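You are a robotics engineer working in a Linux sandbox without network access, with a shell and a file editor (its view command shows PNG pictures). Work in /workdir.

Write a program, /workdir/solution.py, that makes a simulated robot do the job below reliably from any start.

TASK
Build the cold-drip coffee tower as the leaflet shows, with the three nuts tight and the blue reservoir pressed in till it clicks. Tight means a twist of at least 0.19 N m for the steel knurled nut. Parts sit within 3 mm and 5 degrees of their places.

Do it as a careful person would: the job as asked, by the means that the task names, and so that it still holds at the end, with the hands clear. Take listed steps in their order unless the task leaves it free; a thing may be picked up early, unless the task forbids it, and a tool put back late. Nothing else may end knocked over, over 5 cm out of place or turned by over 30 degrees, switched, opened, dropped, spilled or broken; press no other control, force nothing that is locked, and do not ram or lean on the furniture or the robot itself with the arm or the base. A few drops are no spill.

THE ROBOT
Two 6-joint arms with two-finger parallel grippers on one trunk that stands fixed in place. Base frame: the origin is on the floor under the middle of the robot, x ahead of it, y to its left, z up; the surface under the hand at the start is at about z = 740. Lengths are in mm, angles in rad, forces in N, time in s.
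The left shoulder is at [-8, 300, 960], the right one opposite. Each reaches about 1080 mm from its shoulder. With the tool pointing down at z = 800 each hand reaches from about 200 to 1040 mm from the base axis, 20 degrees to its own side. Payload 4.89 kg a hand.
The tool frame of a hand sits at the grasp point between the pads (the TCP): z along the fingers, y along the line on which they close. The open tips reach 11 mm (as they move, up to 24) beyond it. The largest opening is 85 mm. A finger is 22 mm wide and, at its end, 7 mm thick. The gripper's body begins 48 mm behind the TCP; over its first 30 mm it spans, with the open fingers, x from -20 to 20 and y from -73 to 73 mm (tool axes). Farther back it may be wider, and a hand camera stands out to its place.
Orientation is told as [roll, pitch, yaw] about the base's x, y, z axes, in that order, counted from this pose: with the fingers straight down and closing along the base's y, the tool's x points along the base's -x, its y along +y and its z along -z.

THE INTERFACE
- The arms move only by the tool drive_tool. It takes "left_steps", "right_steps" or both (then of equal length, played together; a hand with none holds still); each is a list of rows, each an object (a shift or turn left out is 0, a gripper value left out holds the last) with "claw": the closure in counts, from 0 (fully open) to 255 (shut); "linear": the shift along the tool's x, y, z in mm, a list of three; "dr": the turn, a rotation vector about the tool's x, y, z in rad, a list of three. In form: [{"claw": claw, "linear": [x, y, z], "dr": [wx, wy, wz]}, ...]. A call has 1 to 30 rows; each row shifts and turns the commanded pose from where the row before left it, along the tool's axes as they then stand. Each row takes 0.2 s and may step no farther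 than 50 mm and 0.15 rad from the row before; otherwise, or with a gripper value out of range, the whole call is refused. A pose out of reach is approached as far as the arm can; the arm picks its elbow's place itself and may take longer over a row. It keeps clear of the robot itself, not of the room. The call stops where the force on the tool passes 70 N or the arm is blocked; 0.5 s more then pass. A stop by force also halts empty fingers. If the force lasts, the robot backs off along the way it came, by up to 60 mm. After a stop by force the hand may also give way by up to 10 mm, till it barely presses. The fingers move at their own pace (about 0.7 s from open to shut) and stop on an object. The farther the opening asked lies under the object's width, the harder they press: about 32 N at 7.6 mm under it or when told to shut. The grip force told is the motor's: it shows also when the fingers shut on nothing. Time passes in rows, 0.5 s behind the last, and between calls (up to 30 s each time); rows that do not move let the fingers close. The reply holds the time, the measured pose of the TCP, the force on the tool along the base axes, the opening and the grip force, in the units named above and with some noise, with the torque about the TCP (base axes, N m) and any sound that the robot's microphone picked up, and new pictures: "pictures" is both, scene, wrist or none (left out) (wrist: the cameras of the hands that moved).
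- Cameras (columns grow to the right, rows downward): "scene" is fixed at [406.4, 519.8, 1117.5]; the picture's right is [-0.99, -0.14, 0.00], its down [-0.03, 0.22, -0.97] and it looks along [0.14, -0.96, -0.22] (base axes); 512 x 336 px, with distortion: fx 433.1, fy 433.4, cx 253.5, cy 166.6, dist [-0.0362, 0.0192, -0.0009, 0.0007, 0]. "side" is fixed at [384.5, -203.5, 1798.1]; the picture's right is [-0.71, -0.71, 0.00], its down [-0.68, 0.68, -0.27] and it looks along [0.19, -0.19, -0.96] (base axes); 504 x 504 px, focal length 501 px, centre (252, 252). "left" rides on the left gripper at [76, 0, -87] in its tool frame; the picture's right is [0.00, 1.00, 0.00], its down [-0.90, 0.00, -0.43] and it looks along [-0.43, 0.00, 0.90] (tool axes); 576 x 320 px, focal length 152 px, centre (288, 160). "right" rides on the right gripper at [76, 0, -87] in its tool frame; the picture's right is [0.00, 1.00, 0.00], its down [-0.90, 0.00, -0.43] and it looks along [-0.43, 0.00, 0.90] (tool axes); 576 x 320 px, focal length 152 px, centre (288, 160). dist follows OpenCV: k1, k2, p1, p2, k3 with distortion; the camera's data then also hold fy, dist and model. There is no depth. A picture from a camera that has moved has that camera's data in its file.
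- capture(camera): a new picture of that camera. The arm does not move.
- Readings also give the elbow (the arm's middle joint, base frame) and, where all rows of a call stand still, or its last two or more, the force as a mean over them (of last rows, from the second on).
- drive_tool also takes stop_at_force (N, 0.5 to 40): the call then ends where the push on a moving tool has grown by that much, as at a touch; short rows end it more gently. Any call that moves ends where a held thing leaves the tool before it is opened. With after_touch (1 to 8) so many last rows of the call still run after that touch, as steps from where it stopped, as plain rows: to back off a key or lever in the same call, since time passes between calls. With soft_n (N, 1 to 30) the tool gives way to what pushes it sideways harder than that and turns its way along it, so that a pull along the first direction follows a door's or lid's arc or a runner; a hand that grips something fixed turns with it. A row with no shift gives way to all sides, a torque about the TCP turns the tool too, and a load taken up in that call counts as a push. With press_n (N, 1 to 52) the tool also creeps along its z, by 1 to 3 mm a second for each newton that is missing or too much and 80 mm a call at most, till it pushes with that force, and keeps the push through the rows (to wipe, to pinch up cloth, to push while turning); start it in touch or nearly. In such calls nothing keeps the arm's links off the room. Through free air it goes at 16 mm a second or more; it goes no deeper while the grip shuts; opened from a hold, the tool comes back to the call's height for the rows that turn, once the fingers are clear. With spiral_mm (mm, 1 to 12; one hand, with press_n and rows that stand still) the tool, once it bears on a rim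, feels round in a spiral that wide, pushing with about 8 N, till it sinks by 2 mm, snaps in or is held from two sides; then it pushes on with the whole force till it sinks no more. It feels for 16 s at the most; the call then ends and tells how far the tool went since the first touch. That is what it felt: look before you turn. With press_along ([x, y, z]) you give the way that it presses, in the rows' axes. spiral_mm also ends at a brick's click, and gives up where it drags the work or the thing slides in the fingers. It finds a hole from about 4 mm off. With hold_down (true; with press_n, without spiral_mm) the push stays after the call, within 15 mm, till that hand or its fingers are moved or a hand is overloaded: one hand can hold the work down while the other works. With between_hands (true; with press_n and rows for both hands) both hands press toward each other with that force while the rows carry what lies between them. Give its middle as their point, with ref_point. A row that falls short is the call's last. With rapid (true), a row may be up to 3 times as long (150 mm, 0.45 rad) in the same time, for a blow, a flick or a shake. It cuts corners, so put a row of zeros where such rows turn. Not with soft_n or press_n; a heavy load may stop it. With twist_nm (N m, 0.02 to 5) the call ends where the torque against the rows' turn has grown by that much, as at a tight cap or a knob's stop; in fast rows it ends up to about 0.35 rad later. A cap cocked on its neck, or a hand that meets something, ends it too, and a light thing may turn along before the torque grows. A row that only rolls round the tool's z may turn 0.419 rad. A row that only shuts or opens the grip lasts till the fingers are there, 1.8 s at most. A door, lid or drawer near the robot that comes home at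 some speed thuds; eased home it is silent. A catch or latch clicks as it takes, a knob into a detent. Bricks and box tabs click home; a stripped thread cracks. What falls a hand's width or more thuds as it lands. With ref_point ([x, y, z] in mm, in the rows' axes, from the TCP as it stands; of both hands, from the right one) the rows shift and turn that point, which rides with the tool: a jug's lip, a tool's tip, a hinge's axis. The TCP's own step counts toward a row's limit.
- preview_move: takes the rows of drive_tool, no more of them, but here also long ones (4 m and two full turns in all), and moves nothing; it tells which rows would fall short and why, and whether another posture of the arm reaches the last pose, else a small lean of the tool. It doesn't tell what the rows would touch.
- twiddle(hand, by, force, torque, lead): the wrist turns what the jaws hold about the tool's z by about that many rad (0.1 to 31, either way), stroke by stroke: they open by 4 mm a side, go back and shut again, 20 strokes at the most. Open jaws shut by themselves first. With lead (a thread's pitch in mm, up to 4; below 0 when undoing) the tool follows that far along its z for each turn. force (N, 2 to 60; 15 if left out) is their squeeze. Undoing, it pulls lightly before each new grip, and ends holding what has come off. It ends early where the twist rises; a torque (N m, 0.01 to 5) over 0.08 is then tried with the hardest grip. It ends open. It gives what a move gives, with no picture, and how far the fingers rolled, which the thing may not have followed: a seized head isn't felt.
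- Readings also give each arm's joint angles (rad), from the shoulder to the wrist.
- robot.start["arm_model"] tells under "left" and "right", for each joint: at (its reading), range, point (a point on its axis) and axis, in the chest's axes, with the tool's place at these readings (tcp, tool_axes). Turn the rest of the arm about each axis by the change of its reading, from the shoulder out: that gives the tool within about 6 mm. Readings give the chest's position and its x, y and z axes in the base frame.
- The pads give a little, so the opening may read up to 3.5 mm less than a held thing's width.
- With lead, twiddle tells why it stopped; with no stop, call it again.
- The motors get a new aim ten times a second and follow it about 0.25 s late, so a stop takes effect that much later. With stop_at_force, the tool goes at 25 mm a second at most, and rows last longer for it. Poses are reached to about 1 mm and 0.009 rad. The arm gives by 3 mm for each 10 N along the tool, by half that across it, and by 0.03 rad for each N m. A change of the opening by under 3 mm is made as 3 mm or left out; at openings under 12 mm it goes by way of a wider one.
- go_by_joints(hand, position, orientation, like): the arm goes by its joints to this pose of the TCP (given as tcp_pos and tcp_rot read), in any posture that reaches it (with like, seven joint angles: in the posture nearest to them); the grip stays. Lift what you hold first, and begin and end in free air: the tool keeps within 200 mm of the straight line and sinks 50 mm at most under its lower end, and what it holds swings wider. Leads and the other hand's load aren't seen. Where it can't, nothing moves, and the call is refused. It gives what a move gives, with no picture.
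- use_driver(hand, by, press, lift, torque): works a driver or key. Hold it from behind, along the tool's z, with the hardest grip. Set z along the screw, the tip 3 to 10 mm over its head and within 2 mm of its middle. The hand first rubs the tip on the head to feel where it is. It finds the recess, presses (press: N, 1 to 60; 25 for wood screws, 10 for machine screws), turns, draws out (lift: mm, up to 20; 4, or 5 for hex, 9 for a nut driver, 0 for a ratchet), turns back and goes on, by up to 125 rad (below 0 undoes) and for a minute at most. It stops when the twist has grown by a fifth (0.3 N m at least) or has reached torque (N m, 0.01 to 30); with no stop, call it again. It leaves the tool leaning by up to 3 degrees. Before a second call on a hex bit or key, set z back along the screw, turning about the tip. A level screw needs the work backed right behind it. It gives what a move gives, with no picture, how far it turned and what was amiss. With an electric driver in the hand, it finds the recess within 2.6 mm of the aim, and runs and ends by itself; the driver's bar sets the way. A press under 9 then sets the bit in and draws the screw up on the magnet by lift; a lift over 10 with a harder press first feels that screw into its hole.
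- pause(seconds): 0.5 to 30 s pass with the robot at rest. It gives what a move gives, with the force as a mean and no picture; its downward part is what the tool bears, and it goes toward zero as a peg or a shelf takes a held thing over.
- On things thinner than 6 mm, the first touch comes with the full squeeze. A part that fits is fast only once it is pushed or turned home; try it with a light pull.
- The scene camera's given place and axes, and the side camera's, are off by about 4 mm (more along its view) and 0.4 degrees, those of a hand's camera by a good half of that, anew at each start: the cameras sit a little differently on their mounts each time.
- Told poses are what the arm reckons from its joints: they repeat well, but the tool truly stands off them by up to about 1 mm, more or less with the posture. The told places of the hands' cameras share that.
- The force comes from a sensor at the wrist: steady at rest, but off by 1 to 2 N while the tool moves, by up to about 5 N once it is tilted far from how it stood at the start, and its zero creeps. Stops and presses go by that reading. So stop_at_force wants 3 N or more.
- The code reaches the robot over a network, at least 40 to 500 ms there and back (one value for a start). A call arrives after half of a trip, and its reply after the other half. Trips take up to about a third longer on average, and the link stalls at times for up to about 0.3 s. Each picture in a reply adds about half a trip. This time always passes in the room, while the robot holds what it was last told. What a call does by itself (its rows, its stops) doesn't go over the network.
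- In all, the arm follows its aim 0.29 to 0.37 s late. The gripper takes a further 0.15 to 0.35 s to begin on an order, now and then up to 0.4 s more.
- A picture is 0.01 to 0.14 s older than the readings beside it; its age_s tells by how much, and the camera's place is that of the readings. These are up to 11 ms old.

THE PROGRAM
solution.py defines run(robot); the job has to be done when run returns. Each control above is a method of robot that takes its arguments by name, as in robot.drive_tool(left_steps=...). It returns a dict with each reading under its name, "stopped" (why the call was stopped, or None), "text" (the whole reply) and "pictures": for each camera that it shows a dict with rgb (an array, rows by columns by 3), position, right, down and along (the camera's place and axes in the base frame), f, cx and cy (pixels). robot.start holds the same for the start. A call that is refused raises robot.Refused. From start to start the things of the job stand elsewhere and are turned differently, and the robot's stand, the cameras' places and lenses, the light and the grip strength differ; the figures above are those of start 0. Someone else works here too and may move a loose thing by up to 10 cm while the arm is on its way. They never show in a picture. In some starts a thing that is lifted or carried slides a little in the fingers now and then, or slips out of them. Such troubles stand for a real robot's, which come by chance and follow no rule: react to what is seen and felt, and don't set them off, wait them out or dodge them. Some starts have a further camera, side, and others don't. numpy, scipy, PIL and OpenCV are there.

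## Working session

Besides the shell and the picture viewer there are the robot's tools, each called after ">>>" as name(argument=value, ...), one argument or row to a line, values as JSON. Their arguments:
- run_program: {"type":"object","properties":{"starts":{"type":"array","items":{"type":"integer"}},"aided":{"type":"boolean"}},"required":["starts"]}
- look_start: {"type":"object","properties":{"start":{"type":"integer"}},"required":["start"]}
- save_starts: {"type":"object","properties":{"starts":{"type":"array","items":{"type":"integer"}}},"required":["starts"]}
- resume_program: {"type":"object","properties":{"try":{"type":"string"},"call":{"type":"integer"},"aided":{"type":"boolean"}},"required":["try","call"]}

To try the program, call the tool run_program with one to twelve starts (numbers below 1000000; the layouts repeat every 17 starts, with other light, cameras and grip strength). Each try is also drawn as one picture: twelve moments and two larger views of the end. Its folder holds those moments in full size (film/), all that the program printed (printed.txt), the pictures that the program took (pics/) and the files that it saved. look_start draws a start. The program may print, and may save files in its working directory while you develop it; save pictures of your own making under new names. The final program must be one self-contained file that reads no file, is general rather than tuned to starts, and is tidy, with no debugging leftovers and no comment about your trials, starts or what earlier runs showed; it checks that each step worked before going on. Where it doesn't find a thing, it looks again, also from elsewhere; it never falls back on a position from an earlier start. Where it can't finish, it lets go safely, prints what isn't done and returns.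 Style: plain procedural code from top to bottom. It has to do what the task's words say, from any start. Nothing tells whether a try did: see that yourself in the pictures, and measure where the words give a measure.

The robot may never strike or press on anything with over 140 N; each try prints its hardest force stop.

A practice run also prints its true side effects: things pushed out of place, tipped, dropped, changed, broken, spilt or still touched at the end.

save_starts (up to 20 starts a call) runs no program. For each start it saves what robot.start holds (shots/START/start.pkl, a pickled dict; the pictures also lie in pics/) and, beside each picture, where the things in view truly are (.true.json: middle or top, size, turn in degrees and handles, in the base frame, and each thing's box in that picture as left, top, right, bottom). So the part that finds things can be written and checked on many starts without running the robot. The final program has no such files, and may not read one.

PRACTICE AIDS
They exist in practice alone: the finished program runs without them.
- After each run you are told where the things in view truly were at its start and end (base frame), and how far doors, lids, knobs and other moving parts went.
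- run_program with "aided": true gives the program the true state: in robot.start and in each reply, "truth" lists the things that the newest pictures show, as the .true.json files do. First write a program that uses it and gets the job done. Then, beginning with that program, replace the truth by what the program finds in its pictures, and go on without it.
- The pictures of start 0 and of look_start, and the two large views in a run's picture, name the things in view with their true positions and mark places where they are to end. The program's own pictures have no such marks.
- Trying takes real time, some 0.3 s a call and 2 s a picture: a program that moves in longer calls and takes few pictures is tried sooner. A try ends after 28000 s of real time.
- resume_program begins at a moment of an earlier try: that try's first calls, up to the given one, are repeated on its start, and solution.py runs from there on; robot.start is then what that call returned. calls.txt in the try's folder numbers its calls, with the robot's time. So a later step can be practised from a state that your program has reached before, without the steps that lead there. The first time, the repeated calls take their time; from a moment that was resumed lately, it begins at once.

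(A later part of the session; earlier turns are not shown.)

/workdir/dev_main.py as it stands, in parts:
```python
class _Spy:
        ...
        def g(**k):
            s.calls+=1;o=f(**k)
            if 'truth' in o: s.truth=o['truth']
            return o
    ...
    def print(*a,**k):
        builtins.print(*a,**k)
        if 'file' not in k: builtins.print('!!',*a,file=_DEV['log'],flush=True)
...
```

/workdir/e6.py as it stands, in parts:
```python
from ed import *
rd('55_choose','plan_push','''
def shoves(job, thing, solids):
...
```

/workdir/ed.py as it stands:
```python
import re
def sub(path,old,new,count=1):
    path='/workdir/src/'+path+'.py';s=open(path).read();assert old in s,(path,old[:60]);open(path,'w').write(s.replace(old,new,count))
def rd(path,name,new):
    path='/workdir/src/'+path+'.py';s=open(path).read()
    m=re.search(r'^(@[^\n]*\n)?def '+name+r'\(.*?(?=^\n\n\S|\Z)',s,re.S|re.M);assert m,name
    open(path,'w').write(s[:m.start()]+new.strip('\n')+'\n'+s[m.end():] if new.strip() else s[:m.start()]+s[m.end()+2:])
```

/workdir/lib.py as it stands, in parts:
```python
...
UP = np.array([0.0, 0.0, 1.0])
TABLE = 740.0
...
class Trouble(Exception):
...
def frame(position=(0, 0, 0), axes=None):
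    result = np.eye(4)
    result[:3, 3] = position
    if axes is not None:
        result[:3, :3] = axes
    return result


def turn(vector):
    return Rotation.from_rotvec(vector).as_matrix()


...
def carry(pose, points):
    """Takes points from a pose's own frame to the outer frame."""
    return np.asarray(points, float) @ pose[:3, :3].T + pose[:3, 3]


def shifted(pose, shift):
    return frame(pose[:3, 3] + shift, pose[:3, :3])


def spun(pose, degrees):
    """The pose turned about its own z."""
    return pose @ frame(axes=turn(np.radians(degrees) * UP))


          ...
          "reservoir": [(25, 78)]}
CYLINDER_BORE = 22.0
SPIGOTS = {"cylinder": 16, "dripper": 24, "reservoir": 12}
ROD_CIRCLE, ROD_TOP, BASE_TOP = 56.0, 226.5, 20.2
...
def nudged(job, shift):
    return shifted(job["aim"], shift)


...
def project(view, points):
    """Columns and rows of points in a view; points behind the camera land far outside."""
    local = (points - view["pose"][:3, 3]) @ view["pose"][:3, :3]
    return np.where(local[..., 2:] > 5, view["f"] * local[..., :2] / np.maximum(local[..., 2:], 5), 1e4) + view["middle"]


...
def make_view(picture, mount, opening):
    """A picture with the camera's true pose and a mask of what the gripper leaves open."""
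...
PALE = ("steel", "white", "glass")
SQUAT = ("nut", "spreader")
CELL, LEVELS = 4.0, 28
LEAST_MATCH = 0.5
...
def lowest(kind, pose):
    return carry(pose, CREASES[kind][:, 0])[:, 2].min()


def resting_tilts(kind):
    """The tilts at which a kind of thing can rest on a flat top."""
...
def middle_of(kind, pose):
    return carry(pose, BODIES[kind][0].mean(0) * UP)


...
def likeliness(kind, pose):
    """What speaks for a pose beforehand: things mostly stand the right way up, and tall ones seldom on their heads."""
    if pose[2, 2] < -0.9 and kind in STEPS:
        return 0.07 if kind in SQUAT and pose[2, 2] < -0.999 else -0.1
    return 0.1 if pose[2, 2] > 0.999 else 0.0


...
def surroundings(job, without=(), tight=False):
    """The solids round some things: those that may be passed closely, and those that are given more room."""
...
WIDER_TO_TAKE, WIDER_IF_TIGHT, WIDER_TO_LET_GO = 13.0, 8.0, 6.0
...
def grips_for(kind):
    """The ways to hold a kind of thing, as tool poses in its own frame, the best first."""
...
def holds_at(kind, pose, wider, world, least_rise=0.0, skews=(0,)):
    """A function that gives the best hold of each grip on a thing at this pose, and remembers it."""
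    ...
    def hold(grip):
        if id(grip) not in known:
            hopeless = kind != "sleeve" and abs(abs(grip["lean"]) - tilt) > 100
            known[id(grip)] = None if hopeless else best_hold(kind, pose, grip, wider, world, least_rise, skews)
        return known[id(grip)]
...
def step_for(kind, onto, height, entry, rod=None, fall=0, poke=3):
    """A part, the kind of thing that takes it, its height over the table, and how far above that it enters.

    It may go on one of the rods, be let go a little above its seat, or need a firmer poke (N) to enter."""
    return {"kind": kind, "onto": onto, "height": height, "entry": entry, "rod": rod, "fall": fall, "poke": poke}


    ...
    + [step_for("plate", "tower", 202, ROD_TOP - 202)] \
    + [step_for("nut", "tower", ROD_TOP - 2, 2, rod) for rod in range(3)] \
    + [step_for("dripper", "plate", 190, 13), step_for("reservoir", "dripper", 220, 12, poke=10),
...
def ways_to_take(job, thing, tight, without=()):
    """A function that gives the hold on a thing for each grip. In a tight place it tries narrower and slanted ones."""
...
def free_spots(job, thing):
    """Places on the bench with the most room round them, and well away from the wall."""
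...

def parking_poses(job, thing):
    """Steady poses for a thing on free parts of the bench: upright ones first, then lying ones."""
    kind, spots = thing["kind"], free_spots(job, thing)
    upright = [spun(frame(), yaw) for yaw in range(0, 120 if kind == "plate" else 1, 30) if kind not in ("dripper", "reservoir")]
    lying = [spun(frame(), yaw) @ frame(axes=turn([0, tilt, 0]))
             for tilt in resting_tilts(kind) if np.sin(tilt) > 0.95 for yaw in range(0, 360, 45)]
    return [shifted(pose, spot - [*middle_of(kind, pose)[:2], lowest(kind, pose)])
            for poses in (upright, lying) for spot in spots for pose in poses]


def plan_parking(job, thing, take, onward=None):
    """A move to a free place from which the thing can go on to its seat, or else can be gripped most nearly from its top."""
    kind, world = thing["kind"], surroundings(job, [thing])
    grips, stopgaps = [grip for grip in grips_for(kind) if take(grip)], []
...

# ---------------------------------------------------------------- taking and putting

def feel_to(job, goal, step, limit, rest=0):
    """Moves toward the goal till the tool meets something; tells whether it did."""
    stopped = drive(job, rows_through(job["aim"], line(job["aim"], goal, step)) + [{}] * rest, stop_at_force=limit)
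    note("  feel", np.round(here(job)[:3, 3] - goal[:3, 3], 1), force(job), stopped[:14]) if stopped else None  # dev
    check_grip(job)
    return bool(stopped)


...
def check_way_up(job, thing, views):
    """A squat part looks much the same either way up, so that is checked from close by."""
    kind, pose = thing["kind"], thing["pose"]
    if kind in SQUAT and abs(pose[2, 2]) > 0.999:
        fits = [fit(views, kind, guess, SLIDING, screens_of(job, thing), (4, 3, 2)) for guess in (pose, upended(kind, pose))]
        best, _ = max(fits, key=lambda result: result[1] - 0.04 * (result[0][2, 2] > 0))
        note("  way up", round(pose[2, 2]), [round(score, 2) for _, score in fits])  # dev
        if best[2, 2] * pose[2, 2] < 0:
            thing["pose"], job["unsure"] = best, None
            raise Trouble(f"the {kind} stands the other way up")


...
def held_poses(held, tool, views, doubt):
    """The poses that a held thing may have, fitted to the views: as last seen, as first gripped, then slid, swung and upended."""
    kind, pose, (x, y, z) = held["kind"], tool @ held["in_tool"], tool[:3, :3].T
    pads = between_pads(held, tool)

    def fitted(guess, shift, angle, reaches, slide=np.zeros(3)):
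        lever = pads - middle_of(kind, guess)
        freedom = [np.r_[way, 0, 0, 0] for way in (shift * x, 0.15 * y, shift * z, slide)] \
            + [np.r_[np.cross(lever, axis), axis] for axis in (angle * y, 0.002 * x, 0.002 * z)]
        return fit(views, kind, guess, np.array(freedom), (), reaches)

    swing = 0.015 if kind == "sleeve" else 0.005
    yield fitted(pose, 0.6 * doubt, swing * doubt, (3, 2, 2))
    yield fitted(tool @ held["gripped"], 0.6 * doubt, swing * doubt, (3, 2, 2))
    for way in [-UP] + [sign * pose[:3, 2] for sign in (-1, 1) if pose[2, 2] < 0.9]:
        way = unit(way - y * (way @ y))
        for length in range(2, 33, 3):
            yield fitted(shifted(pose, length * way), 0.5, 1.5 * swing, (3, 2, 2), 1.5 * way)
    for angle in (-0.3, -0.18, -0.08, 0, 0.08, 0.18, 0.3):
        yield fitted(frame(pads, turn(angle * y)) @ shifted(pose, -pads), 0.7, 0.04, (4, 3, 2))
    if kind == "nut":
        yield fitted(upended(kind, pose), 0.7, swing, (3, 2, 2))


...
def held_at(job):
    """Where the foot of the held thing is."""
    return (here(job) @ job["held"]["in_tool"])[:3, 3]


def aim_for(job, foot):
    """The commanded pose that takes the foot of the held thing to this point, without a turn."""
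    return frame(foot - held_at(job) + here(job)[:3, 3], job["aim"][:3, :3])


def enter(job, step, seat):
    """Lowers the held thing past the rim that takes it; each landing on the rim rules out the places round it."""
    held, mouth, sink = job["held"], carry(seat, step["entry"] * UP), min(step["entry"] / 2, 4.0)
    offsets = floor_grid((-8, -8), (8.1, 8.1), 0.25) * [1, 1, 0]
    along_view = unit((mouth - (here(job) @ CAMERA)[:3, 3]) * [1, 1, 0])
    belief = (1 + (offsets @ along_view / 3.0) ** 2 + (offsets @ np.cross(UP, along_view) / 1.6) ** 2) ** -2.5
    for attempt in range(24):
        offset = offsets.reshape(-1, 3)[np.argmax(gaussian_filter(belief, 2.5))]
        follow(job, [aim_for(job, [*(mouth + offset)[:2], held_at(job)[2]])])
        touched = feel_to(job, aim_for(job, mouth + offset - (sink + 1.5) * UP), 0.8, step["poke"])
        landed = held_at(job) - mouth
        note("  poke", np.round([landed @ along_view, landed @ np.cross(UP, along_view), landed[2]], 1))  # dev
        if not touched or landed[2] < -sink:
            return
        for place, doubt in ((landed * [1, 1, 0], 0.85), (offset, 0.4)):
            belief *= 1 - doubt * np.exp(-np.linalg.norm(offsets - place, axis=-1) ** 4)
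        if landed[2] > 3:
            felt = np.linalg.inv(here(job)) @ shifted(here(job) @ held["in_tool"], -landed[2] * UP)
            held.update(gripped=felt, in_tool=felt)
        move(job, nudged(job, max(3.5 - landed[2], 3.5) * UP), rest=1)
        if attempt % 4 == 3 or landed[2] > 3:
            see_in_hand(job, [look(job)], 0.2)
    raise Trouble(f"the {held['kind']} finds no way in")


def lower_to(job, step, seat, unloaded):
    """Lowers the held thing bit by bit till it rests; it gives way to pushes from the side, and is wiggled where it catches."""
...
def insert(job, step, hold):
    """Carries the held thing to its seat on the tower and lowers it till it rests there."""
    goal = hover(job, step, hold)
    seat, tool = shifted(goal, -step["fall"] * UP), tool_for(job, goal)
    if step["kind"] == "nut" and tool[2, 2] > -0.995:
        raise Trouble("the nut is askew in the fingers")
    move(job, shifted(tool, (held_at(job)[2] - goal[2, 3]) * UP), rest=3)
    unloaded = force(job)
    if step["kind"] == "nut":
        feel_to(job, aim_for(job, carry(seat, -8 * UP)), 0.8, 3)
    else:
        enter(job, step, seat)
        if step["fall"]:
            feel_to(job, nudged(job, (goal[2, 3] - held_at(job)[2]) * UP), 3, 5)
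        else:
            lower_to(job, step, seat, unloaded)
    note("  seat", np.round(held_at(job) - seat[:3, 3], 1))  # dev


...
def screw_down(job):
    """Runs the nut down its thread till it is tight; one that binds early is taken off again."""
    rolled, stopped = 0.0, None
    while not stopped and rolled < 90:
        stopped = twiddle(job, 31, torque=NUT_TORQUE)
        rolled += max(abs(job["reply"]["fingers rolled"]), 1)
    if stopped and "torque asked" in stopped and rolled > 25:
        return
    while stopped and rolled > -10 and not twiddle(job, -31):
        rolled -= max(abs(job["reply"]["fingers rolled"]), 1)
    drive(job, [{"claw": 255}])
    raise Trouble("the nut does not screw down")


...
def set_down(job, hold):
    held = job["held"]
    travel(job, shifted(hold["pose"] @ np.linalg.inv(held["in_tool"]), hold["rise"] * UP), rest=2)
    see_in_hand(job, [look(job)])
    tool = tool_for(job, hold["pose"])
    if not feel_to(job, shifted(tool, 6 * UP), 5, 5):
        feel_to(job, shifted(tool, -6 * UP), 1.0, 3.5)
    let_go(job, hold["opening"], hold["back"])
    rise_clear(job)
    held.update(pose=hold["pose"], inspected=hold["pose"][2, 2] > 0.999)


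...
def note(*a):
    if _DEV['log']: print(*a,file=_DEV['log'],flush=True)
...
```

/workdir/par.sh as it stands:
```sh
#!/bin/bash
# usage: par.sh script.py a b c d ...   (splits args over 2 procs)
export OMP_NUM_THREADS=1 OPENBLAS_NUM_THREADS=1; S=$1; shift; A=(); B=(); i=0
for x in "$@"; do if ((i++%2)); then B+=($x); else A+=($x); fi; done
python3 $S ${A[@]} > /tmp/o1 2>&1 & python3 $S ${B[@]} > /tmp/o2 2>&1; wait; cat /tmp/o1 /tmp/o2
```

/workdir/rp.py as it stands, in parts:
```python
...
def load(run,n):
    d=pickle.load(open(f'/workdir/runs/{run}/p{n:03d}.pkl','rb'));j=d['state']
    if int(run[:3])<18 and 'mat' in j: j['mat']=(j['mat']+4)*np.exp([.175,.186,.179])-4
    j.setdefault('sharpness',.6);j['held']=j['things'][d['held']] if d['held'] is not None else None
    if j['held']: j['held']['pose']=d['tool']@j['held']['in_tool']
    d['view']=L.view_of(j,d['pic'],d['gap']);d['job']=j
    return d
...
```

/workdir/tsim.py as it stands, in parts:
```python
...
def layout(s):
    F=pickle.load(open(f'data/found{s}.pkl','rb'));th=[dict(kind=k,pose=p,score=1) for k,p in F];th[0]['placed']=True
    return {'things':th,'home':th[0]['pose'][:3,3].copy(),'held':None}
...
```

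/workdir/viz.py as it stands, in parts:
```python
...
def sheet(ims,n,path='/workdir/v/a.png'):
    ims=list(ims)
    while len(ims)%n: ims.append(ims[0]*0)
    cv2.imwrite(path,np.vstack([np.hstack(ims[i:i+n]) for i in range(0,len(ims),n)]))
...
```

```bash
cd /workdir; cp -r src src_018; ./lg 018_start2 7 7 1300; ./lg 018_start3 7 7 900; grep -h "way up" runs/018_*/log.txt | grep -v '!!' | sed 's/  way up //; s/np.float..(//g; s/)//g' | tr '\n' ' ' | cut -c1-1800
```

```text
# 7 call 318;spreader park 30 8/8 [697 -571 740] tilt 0 t=628 p65; cf .49 .59 .77 [-1.1 -1.2 -.3] [-.1 -2.9 -3.5] p66; way up 1 [np.float64(.45), np.float64(.47)];!! spreader: the spreader stands the other way up p67 p68 p69 p70;search bar1.06 rac0.88 res0.97t90 dri1.06t90 pla1.02 cov0.99 nut0.91 nut0.79 sle1.04 sle0.99 sle0.95 nut0.77 spr0.84 [];spreader park 30 8/8 [697 -572 740] tilt 0 t=662 p71; cf .54 .62 .79 [-.5 .2 -.5] [.2 -1 -2.9] p72; way up 1 [np.float64(.46), np.float64(.45)];!! spreader: the spreader stands the other way up;spreader park 130 6/10 [698 -575 758] tilt 180 t=678 p73; cf .33 .41 .88 [-.3 .6 -0] [-.9 1.6 -0] p74; way up -1 [np.float64(.49), np.float64(.54)];!! spreader: the spreader stands the other way up p75 p76 p77 p78 p79 p80 p81 p82 p83;search bar1.04 rac0.97 res0.96t90 spr0.91t180 dri1.07t90 sle1.08 sle1.00 sle0.96 pla1.04 cov0.98 nut0.92 nut0.85 nut0.75 [] p84 p85 p86 p87;search bar1.04 rac0.97 res0.96t90 dri1.07t90 sle1.08 sle1.00 sle0.96 pla1.04 cov0.98 nut0.92 nut0.85 nut0.75 spr0.84 [];spreader park 30 8/8 [697 -572 740] tilt 0 t=759 p88; cf .55 .62 .76 [-.6 0 -.5] [.1 -1.2 -2.9] p89; way up 1 [np.float64(.49), np.float64(.46)];!! spreader: the spreader stands the other way up;spreader park 130 6/10 [698 -575 758] tilt 180 t=775 p90; cf .30 .42


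# 7 call 306;spreader park 30 8/8 [655 -528 740] tilt 0 t=607 p64; cf .56 .57 .83 [-1.1 -.8 -.1] p65; way up 1 [np.float64(.34), np.float64(.34)];!! spreader: the spreader stands the other way up p66 p67 p68 p69;search bar0.93 rac0.88 res0.95t70 dri1.12 sle1.02 sle0.94 sle0.89 pla1.02 cov1.12 nut0.88 nut0.83 nut0.78 spr0.96 [];spreader park 38 7/7 [568 -524 740] tilt 0 t=642 p70; cf .50 .52 .84 [-.6 .3 -.2] p71; way up 1 [np.float64(.45), np.float64(.36)]; cf .42 .46 .75 [-1.1 .1 -.3]; grip gap 52.0 of 52 [1.11 -.63 2.13] p72; ih .80 [-.3 -.6 .5] p73; ih .62 [.1 0 -.1] -> #16 +.07 [.2 .1 -.5] a0.02; opened 65.5 [-1.03 .18 -.93];spreader final 0 10/7 [484 -130 740] tilt 0 t=691 p74; cf .30 .42 .58 [0 .9 .1] [-2.4 -3 -1.7] p75; way up 1 [np.float64(.52), np.float64(.42)]; cf .62 .63 .72 [-1.2 -1.5 -.2]; grip gap 51.6 of 52 [.36 -.68 1.02] p76; ih .80 [0 0 -.8] p77; ih .86 [0 0 -.1]; tw .50

1 [0.82, 0.56] 1 [0.67, 0.44] 1 [0.6, 0.31] 1 [0.66, 0.4] 1 [0.71, 0.4] 1 [0.59, 0.42] 1 [0.63, 0.5] 1 [0.63, 0.39] 1 [0.61, 0.36] 1 [0.58, 0.4] 1 [0.53, 0.32] 1 [0.59, 0.31] 1 [0.61, 0.39] 1 [0.79, 0.54] 1 [0.66, 0.4] 1 [0.68, 0.41] 1 [0.8, 0.42] 1 [0.71, 0.44] 1 [0.45, 0.47] 1 [0.46, 0.45] -1 [0.49, 0.54] 1 [0.49, 0.46] -1 [0.51, 0.55] 1 [0.47, 0.45] 1 [0.45, 0.45] 1 [0.45, 0.45] -1 [0.37, 0.56] CRASH preader stands the other way up 1 [0.5, 0.37] 1 [0.52, 0.43] 1 [0.23, 0.14] 1 [0.56, 0.36] 1 [0.42, 0.28] 1 [0.39, 0.24] 1 [0.41, 0.29] 1 [0.52, 0.34] 1 [0.47, 0.28] 1 [0.45, 0.26] 1 [0.61, 0.44] 1 [0.6, 0.49] 1 [0.53, 0.32] 1 [0.5, 0.28] 1 [0.57, 0.33] 1 [0.49, 0.4] 1 [0.34, 0.34] 1 [0.45, 0.36] 1 [0.52, 0.42] 1 [0.51, 0.31] 1 [0.51, 0.3] 1 [0.44, 0.26] 1 [0.45, 0.3] 1 [0.81, 0.5] 1 [0.67, 0.43] 1 [0.61, 0.4] 1 [0.72, 0.48] 1 [0.65, 0.37] 1 [0.55, 0.36] 1 [0.58, 0.46] 1 [0.49, 0.33] 1 [0.53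, 0.36] 1 [0.55, 0.29] 1 [0.5, 0.25] 1 [0.74, 0.46] 1 [0.78, 0.55] 1 [0.59, 0.39] 1 [0.61, 0.4] 1 [0.63, 0.39] 1 [0.61, 0.38] 1 [0.52, 0.61] 1 [0.57, 0.48] 1 [0.51, 0.41] 1 [0.48, 0.28] 1 [0.44, 0.24] 
```

```bash
cd /workdir && V=1 ./lg 018_start7 12 14 4200; V=1 ./lg 018_start11 0 0 1200
```

```text
# 12 call 424;nut final 0 10/10 [514 -507 740] tilt 0 t=822 p94; cf .66 .61 .73 [0 -.3 0] p95; way up 1 [np.float64(.59), np.float64(.39)]; cf .57 .55 .67 [-.3 -.1 -0]; grip gap 24.8 of 24.6 [-.45 .45 .83] p96; ih .60 [-.3 .1 -.3] p97; ih .78 [0 0 -0]; tw .69 [.2 .1 -.2] [0 .001 .003] p98; ih .78 [0 0 -0]; tw .68 [.1 .2 -.4] [.001 0 -.002]; feel [-.5 0 9.4] [-.9 .4 1.4] S; seat [-.2 .1 1.4]; twiddle [688.8 -295.2 996.3] None 18.326 None 38.0; twiddle [689.2 -295.2 996.4] None 15.708 None 38.0; twiddle [689.5 -295.1 996.5] None 15.708 None 38.0; twiddle [689.6 -295.4 997.4] None 15.708 None 38.0; twiddle [689.3 -294.7 996.8] None 15.708 None 38.0; twiddle [689.2 -295.4 998.1] None 15.708 None 37.5;!! nut: the nut does not screw down p99; ih .32 [0 0 0] -> #3 +.02 [.3 0 -3.9] a0.00; feel [.9 -.8 10.3] [-.5 .4 .9] S; opened 37.5 [-.56 .4 .95] p100 p101 p102; tw .54 [-1.4 -.3 .2] [.001 .005 .003] p103 p104 p105 p106;search bar1.28 rac1.00 res1.17t90 dri1.13 cov1.24 nut1.07 nut1.06 nut0.99 [];nut final 0 10/10 [444 -335 740] tilt 0 t=1288 p107; cf .66 .64 .80 [.1 -.3 0] p108; way up 1 [np.float64(.61), np.float64(.4)]; cf .59 .59 .70 [0 -.4 0]; grip gap 23.2 of 24.6 [-.33 .22 1.03];!! nut: S 6 : the held thing left the tool p109 p110 p111 p112;search bar1.28 rac1.00 res1.17t90 dri1.13 cov1.24 nut1.06 nut0.99 nut0.74 [];nut final 0 10/10 [466 -466 740] tilt 0 t=1329 p113; cf .69 .68 .72 [-.5 -.2 -0] p114; way up 1 [np.float64(.63), np.float64(.39)]; cf .59 .60 .70 [-.4 0 -.1];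 grip gap 24.8 of 24.6 [-.69 .11 .87] p115; ih .63 [-.2 .1 -.2] p116; ih .83 [0 0 -0]; tw .68 [.1 .3 .1] [.002 .002 -.002] p117; ih .80 [0 0 -0]; tw .65 [-.1 .2 .1] [.002 .002 -0]; feel [-.2 -.2 8.6] [-1.3 .3 -.2] S; seat [-.3 -.2 .6]; twiddle [689.3 -294.4 994.4] None 18.326 None 37.5; twiddle [689.6 -294.6 991.6] None 15.708 None 37.5; twiddle [689.7 -294.7 990.5] the twist at the wrist rose to the torque asked for 6.667 None 37.2; opened 37.2 [-.48 .14 1.01] p118; tw .68 [.3 -.1 -.5] [-.001 .001 .005]; tw .65 [.4 -.1 -.4] [-.001 .001 .004]; seen 1.01 rest .77 [-.4 .1 -.2] .5; seated TRUE [-149.5 -123.2 -214] t0;
# 13 call 517;nut final 0 10/10 [542 -418 740] tilt 0 t=1543 p119; cf .62 .62 .73 [-.3 .2 -0] p120; way up 1 [np.float64(.61), np.float64(.38)]; cf .61 .62 .62 [-.4 -.1 -.1]; grip gap 23.2 of 24.6 [-.37 .09 1.01] p121; ih .63 [-.1 0 -0] p122; ih .79 [0 0 -0]; tw .64 [-.6 -.2 -.3] [-.002 .002 -.003] p123; ih .80 [0 0 -0]; tw .63 [-.1 0 0] [-.002 .002 .001]; feel [-.6 -.2 4.3] [-2.8 1 1.1] S; seat [-.7 -.2 -3.7]; twiddle [605.6 -245.9 988] None 18.326 None 35.2; twiddle [605.2 -245.5 984.8] None 15.708 None 35.2; twiddle [605.8 -245.7 982.7] the twist at the wrist rose to the torque asked for 4.206 None 35.2; opened 35.2 [-.63 .06 .71] p124; tw .67 [-.3 .5 0] [-.002 0 .002]; tw .65 [-.3 .5 0] [-.002 0 .002]; seen 1.12 rest 1.04 [.1 -.3 -.2] .4; seated TRUE [-.6 .8 0] t0;
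# 14 call 542;nut final 0 10/10 [473 -360 740] tilt 0 t=1741 p125; cf .59 .63 .70 [-.3 0 -0] p126; way up 1 [np.float64(.52), np.float64(.61)];!! nut: the nut stands the other way up;!! nut: the fingers cannot get at the nut p127 p128 p129 p130;search bar1.28 rac1.00 res1.17t90 dri1.13 cov1.24 nut0.82t180 [];!! nut: the fingers cannot get at the nut p131 p132 p133 p134 p135 p136 p137 p138 p139;search bar1.28 rac1.22 res1.18t90 dri1.14 cov1.24 nut1.02t180 [] p140 p141 p142 p143;search bar1.28 rac1.22 res1.18t90 dri1.14 cov1.24 nut0.80t180 [];!! nut: the fingers cannot get at the nut p144 p145 p146 p147;search bar1.28 rac1.22 res1.18t90 dri1.14 cov1.24 nut0.79t180 [];!! nut: the fingers cannot get at the nut p148 p149 p150 p151;search bar1.28 rac1.22 res1.18t90 dri1.14 cov1.24 nut0.80t180 [];!! nut: the fingers cannot get at the nut p152 p153 p154 p155 p156 p157 p158 p159 p160;search bar1.27 rac1.21 res1.17t90 dri1.14 cov1.23 nut1.01t180 [] p161 p162 p163 p164;search bar1.27 rac1.21 res1.17t90 dri1.14 cov1.23 nut0.85t180 [];!! nut: the fingers cannot get at the nut p165 p166 p167 p168;search bar1.27 rac1.21 res1.17t90 dri1.14 cov1.23 nut0.81t180 [];!! nut: the fingers cannot get at the nut;CRASH e fingers cannot get at the nut;;During handling of the above exception, another exception occurred:;;Traceback (most recent call last):; File "solution.py", line 2126, in run; try: _run2(robot); ~~~~~^^^^^^^; File "solution.py", line 2138, in _run2; if not cfg: return _run(spy); ~~~~^^^^^; File "solution.py", line 2070, in run; do_step(job, step); ~~~~~~~^^^^^^^^^^^; File "solution.py", line 2124, in do_step; _do(job,step); ~~~^^^^^^^^^^; File "solution.py", line 2047, in do_step; dev_trouble(job) # dev; ~~~~~~~~~~~^^^^^; File "solution.py", line 2098, in dev_trouble; if _DEV['troubles']>_DEV.get('most',9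) or job['reply']['time']>_DEV.get('until',2700): raise SystemExit('dev abort'); ^^^^^^^^^^^^^^^^^^^^^^^^^^^^^;SystemExit: dev abort;;!! CRASH SystemExit('dev abort');


# 0 call 27;carafe final 0 10/7 [337 -330 740] tilt 0 t=35 p12; cf .65 .65 .70 [-.2 -.6 -0] p13; cf .62 .62 .75 [-.2 -.3 -.1]; grip gap 55.7 of 56 [-.17 .5 .41] p14; ih .63 [.2 -.2 -.2];!! carafe: S 7 : the held thing left the tool p15 p16 p17 p18;search bar1.25 rac1.05 res1.01t19 spr0.98 dri1.28 sle1.30 sle1.28 sle1.27 sle1.20 sle1.15 sle1.08 pla1.27 pla1.26 cov1.26 cyl1.02 nut1.06 nut1.00 fil0.99 nut0.90 ['carafe'] p19 p20 p21 p22 p23 p24 p25 p26 p27;search bar1.25 rac1.04 res1.03t19 spr1.03 dri1.26 sle1.29 sle1.29 sle1.27 sle1.19 sle1.17 sle1.09 pla1.27 pla1.25 cov1.28 car0.57 fil1.10 nut1.05 nut1.04 nut0.97 ['cylinder'] p28 p29 p30 p31;search bar1.25 rac1.04 res1.03t19 spr1.03 sle1.29 sle1.29 sle1.27 sle1.19 sle1.17 sle1.09 pla1.27 pla1.25 cov1.28 fil1.10 nut1.05 nut1.04 nut0.97 dri1.17 car0.61 ['cylinder'];carafe park 30 10/10 [564 -522 740] tilt 0 t=188 p32; cf .24 .42 .52 [1.4 -.1 .1] [3.4 -6.2 -.3];!! carafe: the carafe is not where it was p33 p34 p35 p36;search bar1.25 rac1.04 res1.03t19 spr1.03 sle1.29 sle1.29 sle1.27 sle1.19 sle1.17 sle1.09 pla1.27 pla1.25 cov1.28 fil1.10 nut1.05 nut1.04 nut0.97 dri1.17 car0.62 ['cylinder'];carafe park 30 10/10 [559 -520 740] tilt 0 t=22
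```

```bash
cd /workdir && cat tmc.py; grep -h -B3 "twiddle" runs/018_*/log.txt runs/017_*/log.txt | grep -A1 "  seat " | grep -v '^--' | sed 's/  */ /g; s/None.*//; s/ twiddle //; s/ seat //' | paste - - | awk '{printf "%s; ", $0}' | sed 's/\t/>/g; s/\[ /[/g' | cut -c1-3000
```

```text
from tsim import *
import copy,os
def states(s):
    f=f'data/states{s}.pkl'
    if os.path.exists(f): return pickle.load(open(f,'rb'))
    job=layout(s);out=[]
    for i,step in enumerate(LEAFLET):
        for _ in range(5):
            try: x,p,final=choose_move(job,step)
            except Trouble: x,final=next(x for x in loose_parts(job) if x['kind']==step['kind']),True
            if x['kind']==step['kind']: out.append((i,[t is x for t in job['things']].index(True),copy.deepcopy(job)))
            if final: break
            x['pose']=p['put']['pose']
        place(job,step,x)
    pickle.dump(out,open(f,'wb'));return out
def dropped(seed):
    rng=np.random.default_rng(seed);s=int(rng.choice([k for k in range(17) if k!=13]));S=states(s)
    i,n,job=S[rng.integers(len(S))];x=job['things'][n];k=x['kind'];tl=resting_tilts(k)
    side=[t for t in tl if np.sin(t)>.3]
    pu={'sleeve':.0,'nut':.3,'dripper':0,'reservoir':0,'cylinder':.1,'carafe':.6,'filter':.7,'spreader':.7,'cover':.7,'plate':1}[k]
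    u=rng.uniform();tilt=0 if u<pu else np.pi if (u>.9 and k in('nut','spreader','cylinder','carafe')) else rng.choice(side)
    sol=solids_for(others(job['things'],[x]))+room_solids(job['home']);c0=middle_of(k,x['pose'])
    for _ in range(200):
        pose=spun(frame(),rng.uniform(0,360))@frame(axes=turn([0,tilt,0]));c=c0[:2]+rng.normal(0,30 if tilt==0 else 55,2)
        pose=shifted(pose,np.r_[c-middle_of(k,pose)[:2],TABLE-lowest(k,pose)])
        P=carry(pose,skin_points(k))
        if min(distance_to(o,P).min() for o in sol)>0.5 and on_bench(job['home'],np.r_[c,TABLE]): break
    x['pose']=pose
    return s,i,job,x,tilt
if __name__=='__main__':
  for seed in map(int,sys.argv[1:]):
    s,i,job,x,tilt=dropped(seed);c=middle_of(x['kind'],x['pose'])-job['home'];ax=x['pose'][:2,2].copy();t=time.time()
    for o in loose_parts(job):
        if o['kind']==x['kind'] and o is not x: o['kind']='_'+o['kind']
    for k in list(SOLIDS): 
        if k[0]!='_':
            for D in (SOLIDS,STEPS,BODIES,CREASES,HANDLES,HOLES):
                if k in D: D['_'+k]=D[k]
    ok,txt=solve(job,LEAFLET[i])
    print(seed,'OK ' if ok else 'BAD',f"L{s} #{i} {x['kind'][:3]} t{np.degrees(tilt):.0f} at {c[0]:.0f},{c[1]:.0f} ax{np.degrees(np.arctan2(ax[1],ax[0])):.0f}",txt,f'{time.time()-t:.0f}s',flush=True)
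[-0.2 -0.4 0.7]>[589.6 -294.6 995.6] ; [-0.3 0.3 -3.9]>[505. -246.3 990.2] ; [-0.7 -0. -3.8]>[505. -343.5 990.1] ; [-0.6 -0.2 -2.3]>[788.7 -193.7 989.3] ; [-0.4 0.1 -2.3]>[704.6 -145.4 987.9] ; [0. 0.3 -2.8]>[705.6 -242.1 988.5] ; [0.3 0. -3. ]>[639. -245.3 988.8] ; [0. -0.4 -2.6]>[554.4 -197. 988.3] ; [0.3 -0.2 -3. ]>[555.5 -292.6 989.3] ; [0.1 -0.4 -2.8]>[589.3 -194.2 987. ] ; [-0.7 -0.4 -2.7]>[504.5 -145.8 989.1] ; [-0.8 -0.4 -3.6]>[504.6 -243.5 987.7] ; [-0. 0.3 -2.1]>[789.3 -194.8 989.7] ; [-0.5 1. -3.2]>[704.8 -146.1 988.2] ; [0.1 0.6 -3.5]>[704.4 -243.3 987.8] ; [-0.6 1. -3.6]>[704.8 -146.3 988.8] ; [-0.9 0.1 -3.8]>[705.3 -242.8 989.4] ; [-0.2 0.3 1.8]>[789. -194.7 994.2] ; [-0.8 -0.1 -3.4]>[588.7 -194.8 988.4] ; [0.4 0. 1.5]>[505.5 -145.8 994.9] ; [-0.8 -0.2 -3.9]>[504.7 -244.2 988.9] ; [-0.4 -0.3 -3. ]>[789.3 -194.9 986.6] ; [0.4 0.3 2.1]>[704.6 -146.9 994.1] ; [0.1 0.2 1.6]>[705.4 -243.7 994.8] ; [-0.2 0.1 1.4]>[688.8 -295.2 996.3] ; [-0.3 -0.2 0.6]>[689.3 -294.4 994.4] ; [-0.7 -0.2 -3.7]>[605.6 -245.9 988. ] ; [-0.2 0. -3. ]>[689.6 -294.8 987.6] ; [-0.8 0.3 -2.7]>[605.4 -245.9 988.2] ; [0.4 0.4 -3.2]>[690.3 -294.7 988.4] ; [-0.5 -0.3 -3.3]>[606.1 -245.2 987.7] ; [0.7 -0.2 -3.3]>[605.8 -342.7 989.4] ; [0.5 0.1 1.7]>[589.1 -195.1 993.1] ; [-0.1 0.5 -3.3]>[505.3 -145.9 986.3] ; [0. -0.2 0.6]>[505. -243.4 992.4] ; [-0.3 0.4 -3.8]>[789.2 -243.2 987.4] ; [-0.3 -0.1 1.3]>[705. -195.5 992.9] ; [-0.6 0.2 -3.9]>[705.3 -293.1 987.6] ; [0.1 0. -5.9]>[689. -195.6 994.3] the grip shut on nothing 2.793 ; [0. 0.2 8.6]>[691.3 -196.1 1003.8] ; [0.2 0.1 8.2]>[690.5 -195.6 1004.8] ; [0.3 0.1 8.7]>[691.8 -195.5 1004.6] ; [-0. -0.3 1.2]>[638.7 -245.1 994.3] ; [0.2 0.1 1. ]>[554.5 -196.4 994.2] ; [-0.2 -0.3 -3.8]>[555.1 -293.8 989.9] ; [-0.4 -0.7 1.5]>[589.3 -194.6 993.4] ; [-0.4 0.3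 -3.2]>[505.2 -146.2 989. ] ; [0.4 0.1 -0. ]>[505.3 -243.1 993. ] ; [-0.2 -0.2 0.8]>[839.5 -193.5 994.3] ; [-0.9 -0.1 -3.6]>[754.5 -147.2 988.7] ; [-0.6 -0. -4. ]>[757.3 -244.4 988. ] ; 
```

```bash
cd /workdir && python3 - <<'E'
from ed import *
sub('55_choose','step_for("nut", "tower", ROD_TOP - 2, 2, rod)','step_for("nut", "tower", ROD_TOP - 5.5, 5.5, rod)')
sub('60_act','''    if step["kind"] == "nut":
        feel_to(job, aim_for(job, carry(seat, -8 * UP)), 0.8, 3)
    else:
        enter(job, step, seat)
        if step["fall"]:
            feel_to(job, nudged(job, (goal[2, 3] - held_at(job)[2]) * UP), 3, 5)
        else:
            lower_to(job, step, seat, unloaded)
''','''    enter(job, step, seat)
    if step["fall"]:
        feel_to(job, nudged(job, (goal[2, 3] - held_at(job)[2]) * UP), 3, 5)
    else:
        lower_to(job, step, seat, unloaded)
''')
sub('60_act','rolled < 90','rolled < 60')
sub('60_act','''        best, _ = max(fits, key=lambda result: result[1] - 0.04 * (result[0][2, 2] > 0))
        note("  way up", round(pose[2, 2]), [round(score, 2) for _, score in fits])  # dev
        if best[2, 2] * pose[2, 2] < 0:
            thing["pose"], job["unsure"] = best, None
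''','''        note("  way up", round(pose[2, 2]), *[f"{score:.2f}" for _, score in fits])  # dev
        if fits[1][1] > fits[0][1] + (-0.04 if kind == "nut" and pose[2, 2] > 0 else 0.06):
            thing["pose"], job["unsure"] = fits[1][0], None
''')
sub('35_find','return 0.07 if kind in SQUAT and pose','return 0.07 if kind == "nut" and pose')
sub('35_find','SQUAT = ("nut", "spreader")\n','')
sub('60_act','''# ---------------------------------------------------------------- taking and putting
''','''# ---------------------------------------------------------------- taking and putting

SQUAT = ("nut", "spreader")

''')
sub('60_act','''    if kind == "nut":
        yield fitted(upended''','''    if kind in SQUAT:
        yield fitted(upended''')
sub('70_run','inspected=hold["pose"][2, 2] > 0.999','inspected=abs(hold["pose"][2, 2]) > 0.999')
E
./mk; cat > tup.py <<'E'
from tsim import *
kind=sys.argv[1]
job=layout(7);job['things']=job['things'][:3]
for tilt in resting_tilts(kind):
    pose=frame(axes=turn([0,tilt,0]));pose=shifted(pose,np.r_[np.array([473,-360])-middle_of(kind,pose)[:2],TABLE-lowest(kind,pose)])
    x=dict(kind=kind,pose=pose,score=1);job['things']=job['things'][:3]+[x]
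    for tight in(0,1):
        take=ways_to_take(job,x,tight)
        print(round(np.degrees(tilt)),tight,sorted({(g['lean'],g['width']) for g in grips_for(kind) if take(g)}))
E
python3 tup.py nut; python3 tup.py spreader
```

```text
0 0 [(-56, 24.6), (-46, 24.6), (-38, 24.6), (-30, 24.6), (-15, 24.6), (0, 24.6), (15, 24.6), (30, 24.6), (38, 24.6), (46, 24.6)]
0 1 [(-56, 24.6), (-46, 24.6), (-38, 24.6), (-30, 24.6), (-15, 24.6), (0, 24.6), (15, 24.6), (30, 24.6), (38, 24.6), (46, 24.6)]
62 0 [(-90, 24.6), (-70, 24.6), (-56, 24.6), (46, 24.6), (56, 24.6), (70, 24.6), (90, 24.6)]
62 1 [(-90, 24.6), (-70, 24.6), (-56, 24.6), (-46, 24.6), (-38, 24.6), (0, 24.6), (15, 24.6), (30, 24.6), (38, 24.6), (46, 24.6), (56, 24.6), (70, 24.6), (90, 24.6)]
90 0 [(-110, 24.6), (-90, 24.6), (90, 24.6), (110, 24.6)]
90 1 [(-130, 24.6), (-110, 24.6), (-90, 24.6), (-70, 24.6), (30, 24.6), (38, 24.6), (46, 24.6), (56, 24.6), (70, 24.6), (90, 24.6), (110, 24.6), (130, 24.6)]
180 0 [(-150, 24.6), (-130, 24.6), (130, 24.6), (150, 24.6)]
180 1 [(-150, 24.6), (-130, 24.6), (130, 24.6), (150, 24.6)]
0 0 [(-56, 52), (-46, 52), (-38, 52), (-30, 52), (-15, 52), (0, 52), (15, 52), (30, 52), (38, 52), (46, 52)]
0 1 [(-56, 52), (-46, 52), (-38, 52), (-30, 52), (-15, 52), (0, 52), (15, 52), (30, 52), (38, 52), (46, 52)]
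47 0 [(-70, 52), (-56, 52), (-46, 52), (-38, 52), (-30, 52), (30, 52), (38, 52), (46, 52), (56, 52), (70, 52)]
47 1 [(-90, 52), (-70, 52), (-56, 52), (-46, 52), (-38, 52), (-30, 52), (-15, 52), (0, 52), (15, 52), (30, 52), (38, 52), (46, 52), (56, 52), (70, 52), (90, 52)]
90 0 [(-110, 52), (-90, 52), (-70, 52), (-56, 52), (-46, 52), (46, 52), (56, 52), (70, 52), (90, 52), (110, 52)]
90 1 [(-130, 52), (-110, 52), (-90, 52), (-70, 52), (-56, 52), (-46, 52), (-38, 52), (30, 52), (38, 52), (46, 52), (56, 52), (70, 52), (90, 52), (110, 52), (130, 52)]
180 0 [(-150, 52), (-130, 52), (130, 52), (150, 52)]
180 1 [(-150, 52), (-130, 52), (130, 52), (150, 52)]
```

```bash
cd /workdir && cat > t1.py <<'E'
from rp import *
from lib import *
j=load('018_start7',131)['job'];x=[t for t in j['things'] if t['kind']=='nut' and not t.get('placed')][0]
print(np.round(x['pose'],2),free_spots(j,x))
take=ways_to_take(j,x,False);G=[g for g in grips_for('nut') if take(g)];print([(g['lean'],np.round(g['tool'][:3,3],1)) for g in G])
w=surroundings(j,[x])
for pose in parking_poses(j,x)[:14]:
    h=holds_at('nut',pose,WIDER_TO_TAKE,w);print(np.round(pose[:3,3]),np.round(pose[:3,2],1),[(g['lean'],np.round(g['tool'][[0,2],3],1).tolist()) for g in grips_for('nut') if abs(g['lean'])>120 and h(g)])
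E
python3 t1.py | cut -c1-400
```

```text
[[  -1.     -0.      0.    473.27]
 [  -0.      1.      0.   -360.13]
 [   0.      0.     -1.    759.  ]
 [   0.      0.      0.      1.  ]] [array([ 443.8  , -290.102,  740.   ]), array([ 473.8  , -395.102,  740.   ]), array([ 443.8  , -215.102,  740.   ]), array([ 428.8  , -140.102,  740.   ])]
[(130, array([-11.2,   0. ,  -6.8])), (-130, array([11.2,  0. , -6.8])), (150, array([-2.4,  0. , -9.1])), (-150, array([ 2.4,  0. , -9.1]))]
[ 444. -290.  740.] [0. 0. 1.] []
[ 474. -395.  740.] [0. 0. 1.] []
[ 444. -215.  740.] [0. 0. 1.] []
[ 429. -140.  740.] [0. 0. 1.] []
[ 432. -290.  752.] [ 1.  0. -0.] []
[ 435. -299.  752.] [ 0.7  0.7 -0. ] []
[ 444. -302.  752.] [ 0.  1. -0.] [(130, [-15.0, 8.6]), (-130, [15.0, 8.6]), (-150, [11.1, 0.4])]
[ 452. -299.  752.] [-0.7  0.7 -0. ] [(130, [-15.0, 8.6]), (-130, [15.0, 8.6]), (-150, [11.1, 0.4])]
[ 456. -290.  752.] [-1.  0. -0.] []
[ 452. -282.  752.] [-0.7 -0.7 -0. ] [(130, [-15.0, 8.6]), (-130, [15.0, 8.6])]
[ 444. -278.  752.] [-0. -1. -0.] [(130, [-15.0, 8.6]), (-130, [15.0, 8.6]), (-150, [11.1, 0.4])]
[ 435. -282.  752.] [ 0.7 -0.7 -0. ] []
[ 462. -395.  752.] [ 1.  0. -0.] []
[ 465. -404.  752.] [ 0.7  0.7 -0. ] [(130, [-15.0, 8.6]), (-130, [15.0, 8.6])]
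```

```bash
cd /workdir && python3 - <<'E'
from ed import *
rd('55_choose','parking_poses','''
def parking_poses(job, thing):
    """Steady poses for a thing on free parts of the bench: upright ones first, then lying ones.

    A squat part that stood on its head is laid on its side from a little above, as the fingers reach the bench first."""
    kind, spots = thing["kind"], free_spots(job, thing)
    above = 4 if kind in SQUAT and thing["pose"][2, 2] < -0.9 else 0
    upright = [spun(frame(), yaw) for yaw in range(0, 120 if kind == "plate" else 1, 30) if kind not in ("dripper", "reservoir")]
    lying = [spun(frame(), yaw) @ frame(axes=turn([0, tilt, 0]))
             for tilt in resting_tilts(kind) if np.sin(tilt) > 0.95 for yaw in range(0, 360, 45)]
    return [shifted(pose, spot - [*middle_of(kind, pose)[:2], lowest(kind, pose) - height])
            for poses, height in ((upright, 0), (lying, above)) for spot in spots for pose in poses]
''')
sub('60_act','''SQUAT = ("nut", "spreader")

''','')
sub('60_act','''and putting

''','''and putting

''')
sub('05_parts','CYLINDER_BORE = 22.0\n','SQUAT = ("nut", "spreader")\nCYLINDER_BORE = 22.0\n')
E
head -8 src/60_act.py; ./mk; rm -f data/states*.pkl; sed -e 's/u=rng.uniform();tilt=.*/tilt=np.pi/; s/S=states(s)$/S=[q for q in states(s) if q[2]["things"][q[1]]["kind"]==KIND]/; s/^def states/KIND=os.environ["KIND"]\ndef states/; s/if k!=13/if k in(1,2,7,8,13,15)/' tmc.py > tmc3.py; time KIND=nut ./par.sh tmc3.py $(seq 1 12)
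```

```text
# ---------------------------------------------------------------- taking and putting


def feel_to(job, goal, step, limit, rest=0):
    """Moves toward the goal till the tool meets something; tells whether it did."""
    stopped = drive(job, rows_through(job["aim"], line(job["aim"], goal, step)) + [{}] * rest, stop_at_force=limit)
1 OK  L7 #13 nut t180 at -101,-284 ax-18  nut>PL -130:6/6 nut>P 30:10/8 nut 0:10/10 3s
3 OK  L13 #12 nut t180 at -70,-184 ax85  nut>PL -130:6/6 nut>P 30:10/8 nut 0:10/10 3s
5 OK  L13 #14 nut t180 at -144,-107 ax-69  nut>PL 130:6/6 nut>P 30:10/8 nut 0:10/10 2s
7 BAD L15 #14 nut t180 at -158,-384 ax-37  NONE 15s
9 OK  L7 #14 nut t180 at -259,-135 ax103  nut>PL 130:6/6 nut>P 30:10/8 nut 0:10/10 3s
11 OK  L1 #12 nut t180 at -78,-179 ax53  nut>PL 130:6/6 nut>P 30:10/8 nut 0:10/10 2s
2 OK  L15 #13 nut t180 at -51,-288 ax107  cov>P 15:10/10 nut>PL 130:6/6 nut>P 30:10/8 nut 0:10/10 4s
4 OK  L13 #14 nut t180 at -38,-94 ax-176  nut>PL -130:6/6 nut>P 30:10/8 nut 0:10/10 2s
6 OK  L7 #13 nut t180 at -103,-182 ax44  nut>PL -130:6/6 nut>P 30:10/8 nut 0:10/10 3s
8 OK  L13 #13 nut t180 at -201,-269 ax-5  nut>PL 130:6/6t nut>P 30:10/8 nut 0:10/10 2s
10 OK  L13 #14 nut t180 at -173,-115 ax75  nut>PL 130:6/6 nut>P 30:10/8 nut 0:10/10 2s
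Traceback (most recent call last):
  File "/workdir/tmc3.py", line 33, in <module>
    s,i,job,x,tilt=dropped(seed);c=middle_of(x['kind'],x['pose'])-job['home'];ax=x['pose'][:2,2].copy();t=time.time()
                   ~~~~~~~^^^^^^
  File "/workdir/tmc3.py", line 18, in dropped
    rng=np.random.default_rng(seed);s=int(rng.choice([k for k in range(17) if k in(1,2,7,8,13,15)]));S=[q for q in states(s) if q[2]["things"][q[1]]["kind"]==KIND]
                                                                                                                   ~~~~~~^^^
  File "/workdir/tmc3.py", line 10, in states
    try: x,p,final=choose_move(job,step)
                   ~~~~~~~~~~~^^^^^^^^^^
  File "/workdir/lib.py", line 1522, in choose_move
    return (things_on(job, things[0]) or things)[0], None, False
                           ~~~~~~^^^
IndexError: list index out of range
real	1m29.274s
user	2m32.004s
sys	0m2.093s
```

```bash
cd /workdir && sed -i '4{/^$/d}' src/60_act.py && sed -n 1,6p src/60_act.py; ./lg 018_start8 -1 -1 1500; ./lg 018_start8 14 14 900; cat > t2.py <<'E'
from rp import *
import glob
run=sys.argv[1];P=np.array(eval(sys.argv[2]),float);ims=[]
for n in range(int(sys.argv[3]),int(sys.argv[4])):
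    d=pickle.load(open(f'runs/{run}/p{n:03d}.pkl','rb'));j=d['state']
    v=L.make_view(d['pic'],j.get('mount',L.CAMERA),85);q=L.project(v,P);dist=np.linalg.norm(v['pose'][:3,3]-P)
    if 20<q[0]<556 and 20<q[1]<300 and dist<330:
        im=cv2.getRectSubPix(v['rgb'],(64,64),tuple(q.tolist()))[...,::-1];im=cv2.convertScaleAbs(cv2.resize(im,None,fx=3,fy=3,interpolation=cv2.INTER_CUBIC),alpha=1.4)
        cv2.putText(im,f'{n} {dist:.0f}',(3,14),0,.5,(255,255,0),1);ims.append(im)
sheet(ims[:10],5)
E
python3 t2.py 018_start8 "[337,-636,749]" 0 50
```

```text
# ---------------------------------------------------------------- taking and putting

def feel_to(job, goal, step, limit, rest=0):
    """Moves toward the goal till the tool meets something; tells whether it did."""
sharpness .52;search bar1.08 rac0.86 res1.09t90 spr0.86 dri1.06 sle1.03 sle1.01 sle1.00 sle0.93 sle0.93 sle0.88 pla1.09 pla1.06 cov1.12 car0.83 cyl0.85 fil0.88 nut0.93 nut0.69 ['nut'] p12 p13 p14 p15 p16 p17 p18 p19 p20;search bar1.09 rac0.85 res1.06t90 spr0.82 dri1.05 sle1.03 sle1.01 sle0.94 sle0.92 sle0.90 sle0.86 pla1.08 pla1.02 cov1.09 car0.82 cyl0.84 fil0.88 nut0.91 nut0.66 ['nut'] p21 p22 p23;search bar1.09 rac0.85 res1.06t90 spr0.82 dri1.05 sle1.03 sle1.01 sle0.92 sle0.86 pla1.08 pla1.02 cov1.09 car0.82 cyl0.84 fil0.88 nut0.91 nut0.66 sle0.98 sle0.87 ['nut'] p24 p25 p26;search bar1.09 rac0.85 res1.06t90 spr0.82 dri1.05 sle1.03 sle1.01 sle0.92 sle0.86 pla1.08 pla1.02 car0.82 cyl0.84 fil0.88 nut0.91 nut0.66 sle0.98 sle0.87 cov1.03 ['nut'] p27 p28 p29;search bar1.09 rac0.85 res1.06t90 spr0.82 sle1.03 sle1.01 sle0.92 sle0.86 pla1.08 pla1.02 car0.82 cyl0.84 fil0.88 nut0.91 nut0.66 sle0.98 sle0.87 cov1.03 dri0.99 ['nut'] p30 p31 p32;search bar1.09 rac0.85 res1.06t90 sle1.03 sle1.01 sle0.92 sle0.86 pla1.08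 pla1.02 car0.82 cyl0.84 fil0.88 nut0.66 sle0.98 sle0.87 cov1.03 dri0.99 spr0.93 nut0.91 ['nut'] p33 p34 p35;search bar1.09 rac0.85 res1.06t90 sle1.03 sle1.01 sle0.92 sle0.86 pla1.02 car0.82 fil0.88 nut0.66 sle0.98 sle0.87 cov1.03 dri0.99 spr0.93 nut0.91 pla1.04 cyl0.78 ['nut'] p36 p37 p38;search bar1.09 rac0.85 res1.06t90 sle1.03 sle1.01 sle0.92 sle0.86 pla1.02 car0.82 fil0.88 nut0.66 sle0.98 sle0.87 cov1.03 dri0.99 spr0.93 nut0.91 pla1.04 cyl0.78 ['nut'] p39 p40 p41;search


# 14 call 654 p168 p169 p170 p171 p172 p173 p174 p175 p176;search bar1.08 rac1.16 res1.08t90 dri1.05 cov1.07 ['nut'] p177 p178 p179;search bar1.08 rac1.16 res1.08t90 dri1.05 cov1.07 ['nut'] p180 p181 p182;search bar1.08 rac1.16 res1.08t90 dri1.05 cov1.04 ['nut'] p183 p184 p185;search bar1.08 rac1.16 res1.08t90 cov1.04 dri1.01 ['nut'] p186 p187 p188;search bar1.08 rac1.16 res1.08t90 cov1.04 dri1.01 ['nut'] p189 p190 p191;search bar1.08 rac1.16 res1.08t90 cov1.04 dri1.01 ['nut'] p192 p193 p194;search bar1.08 rac1.16 res1.08t90 cov1.04 dri1.01 ['nut'] p195 p196 p197;search bar1.08 rac1.16 res1.08t90 cov1.04 dri1.01 ['nut'] p198 p199 p200;search bar1.08 rac1.16 res1.08t90 cov1.04 dri1.01 ['nut'];!! nut: no nut is to be found p201 p202 p203; tw .46 [-1.1 .4 .6] [.001 .006 -.001] p204 p205 p206; tw .47 [-.3 -.1 .4] [.001 .003 0]; tw .47 [-.4 -.1 .4] [.001 .003 0]; seen .19 rest .15 [-.4 .1 .4]
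```

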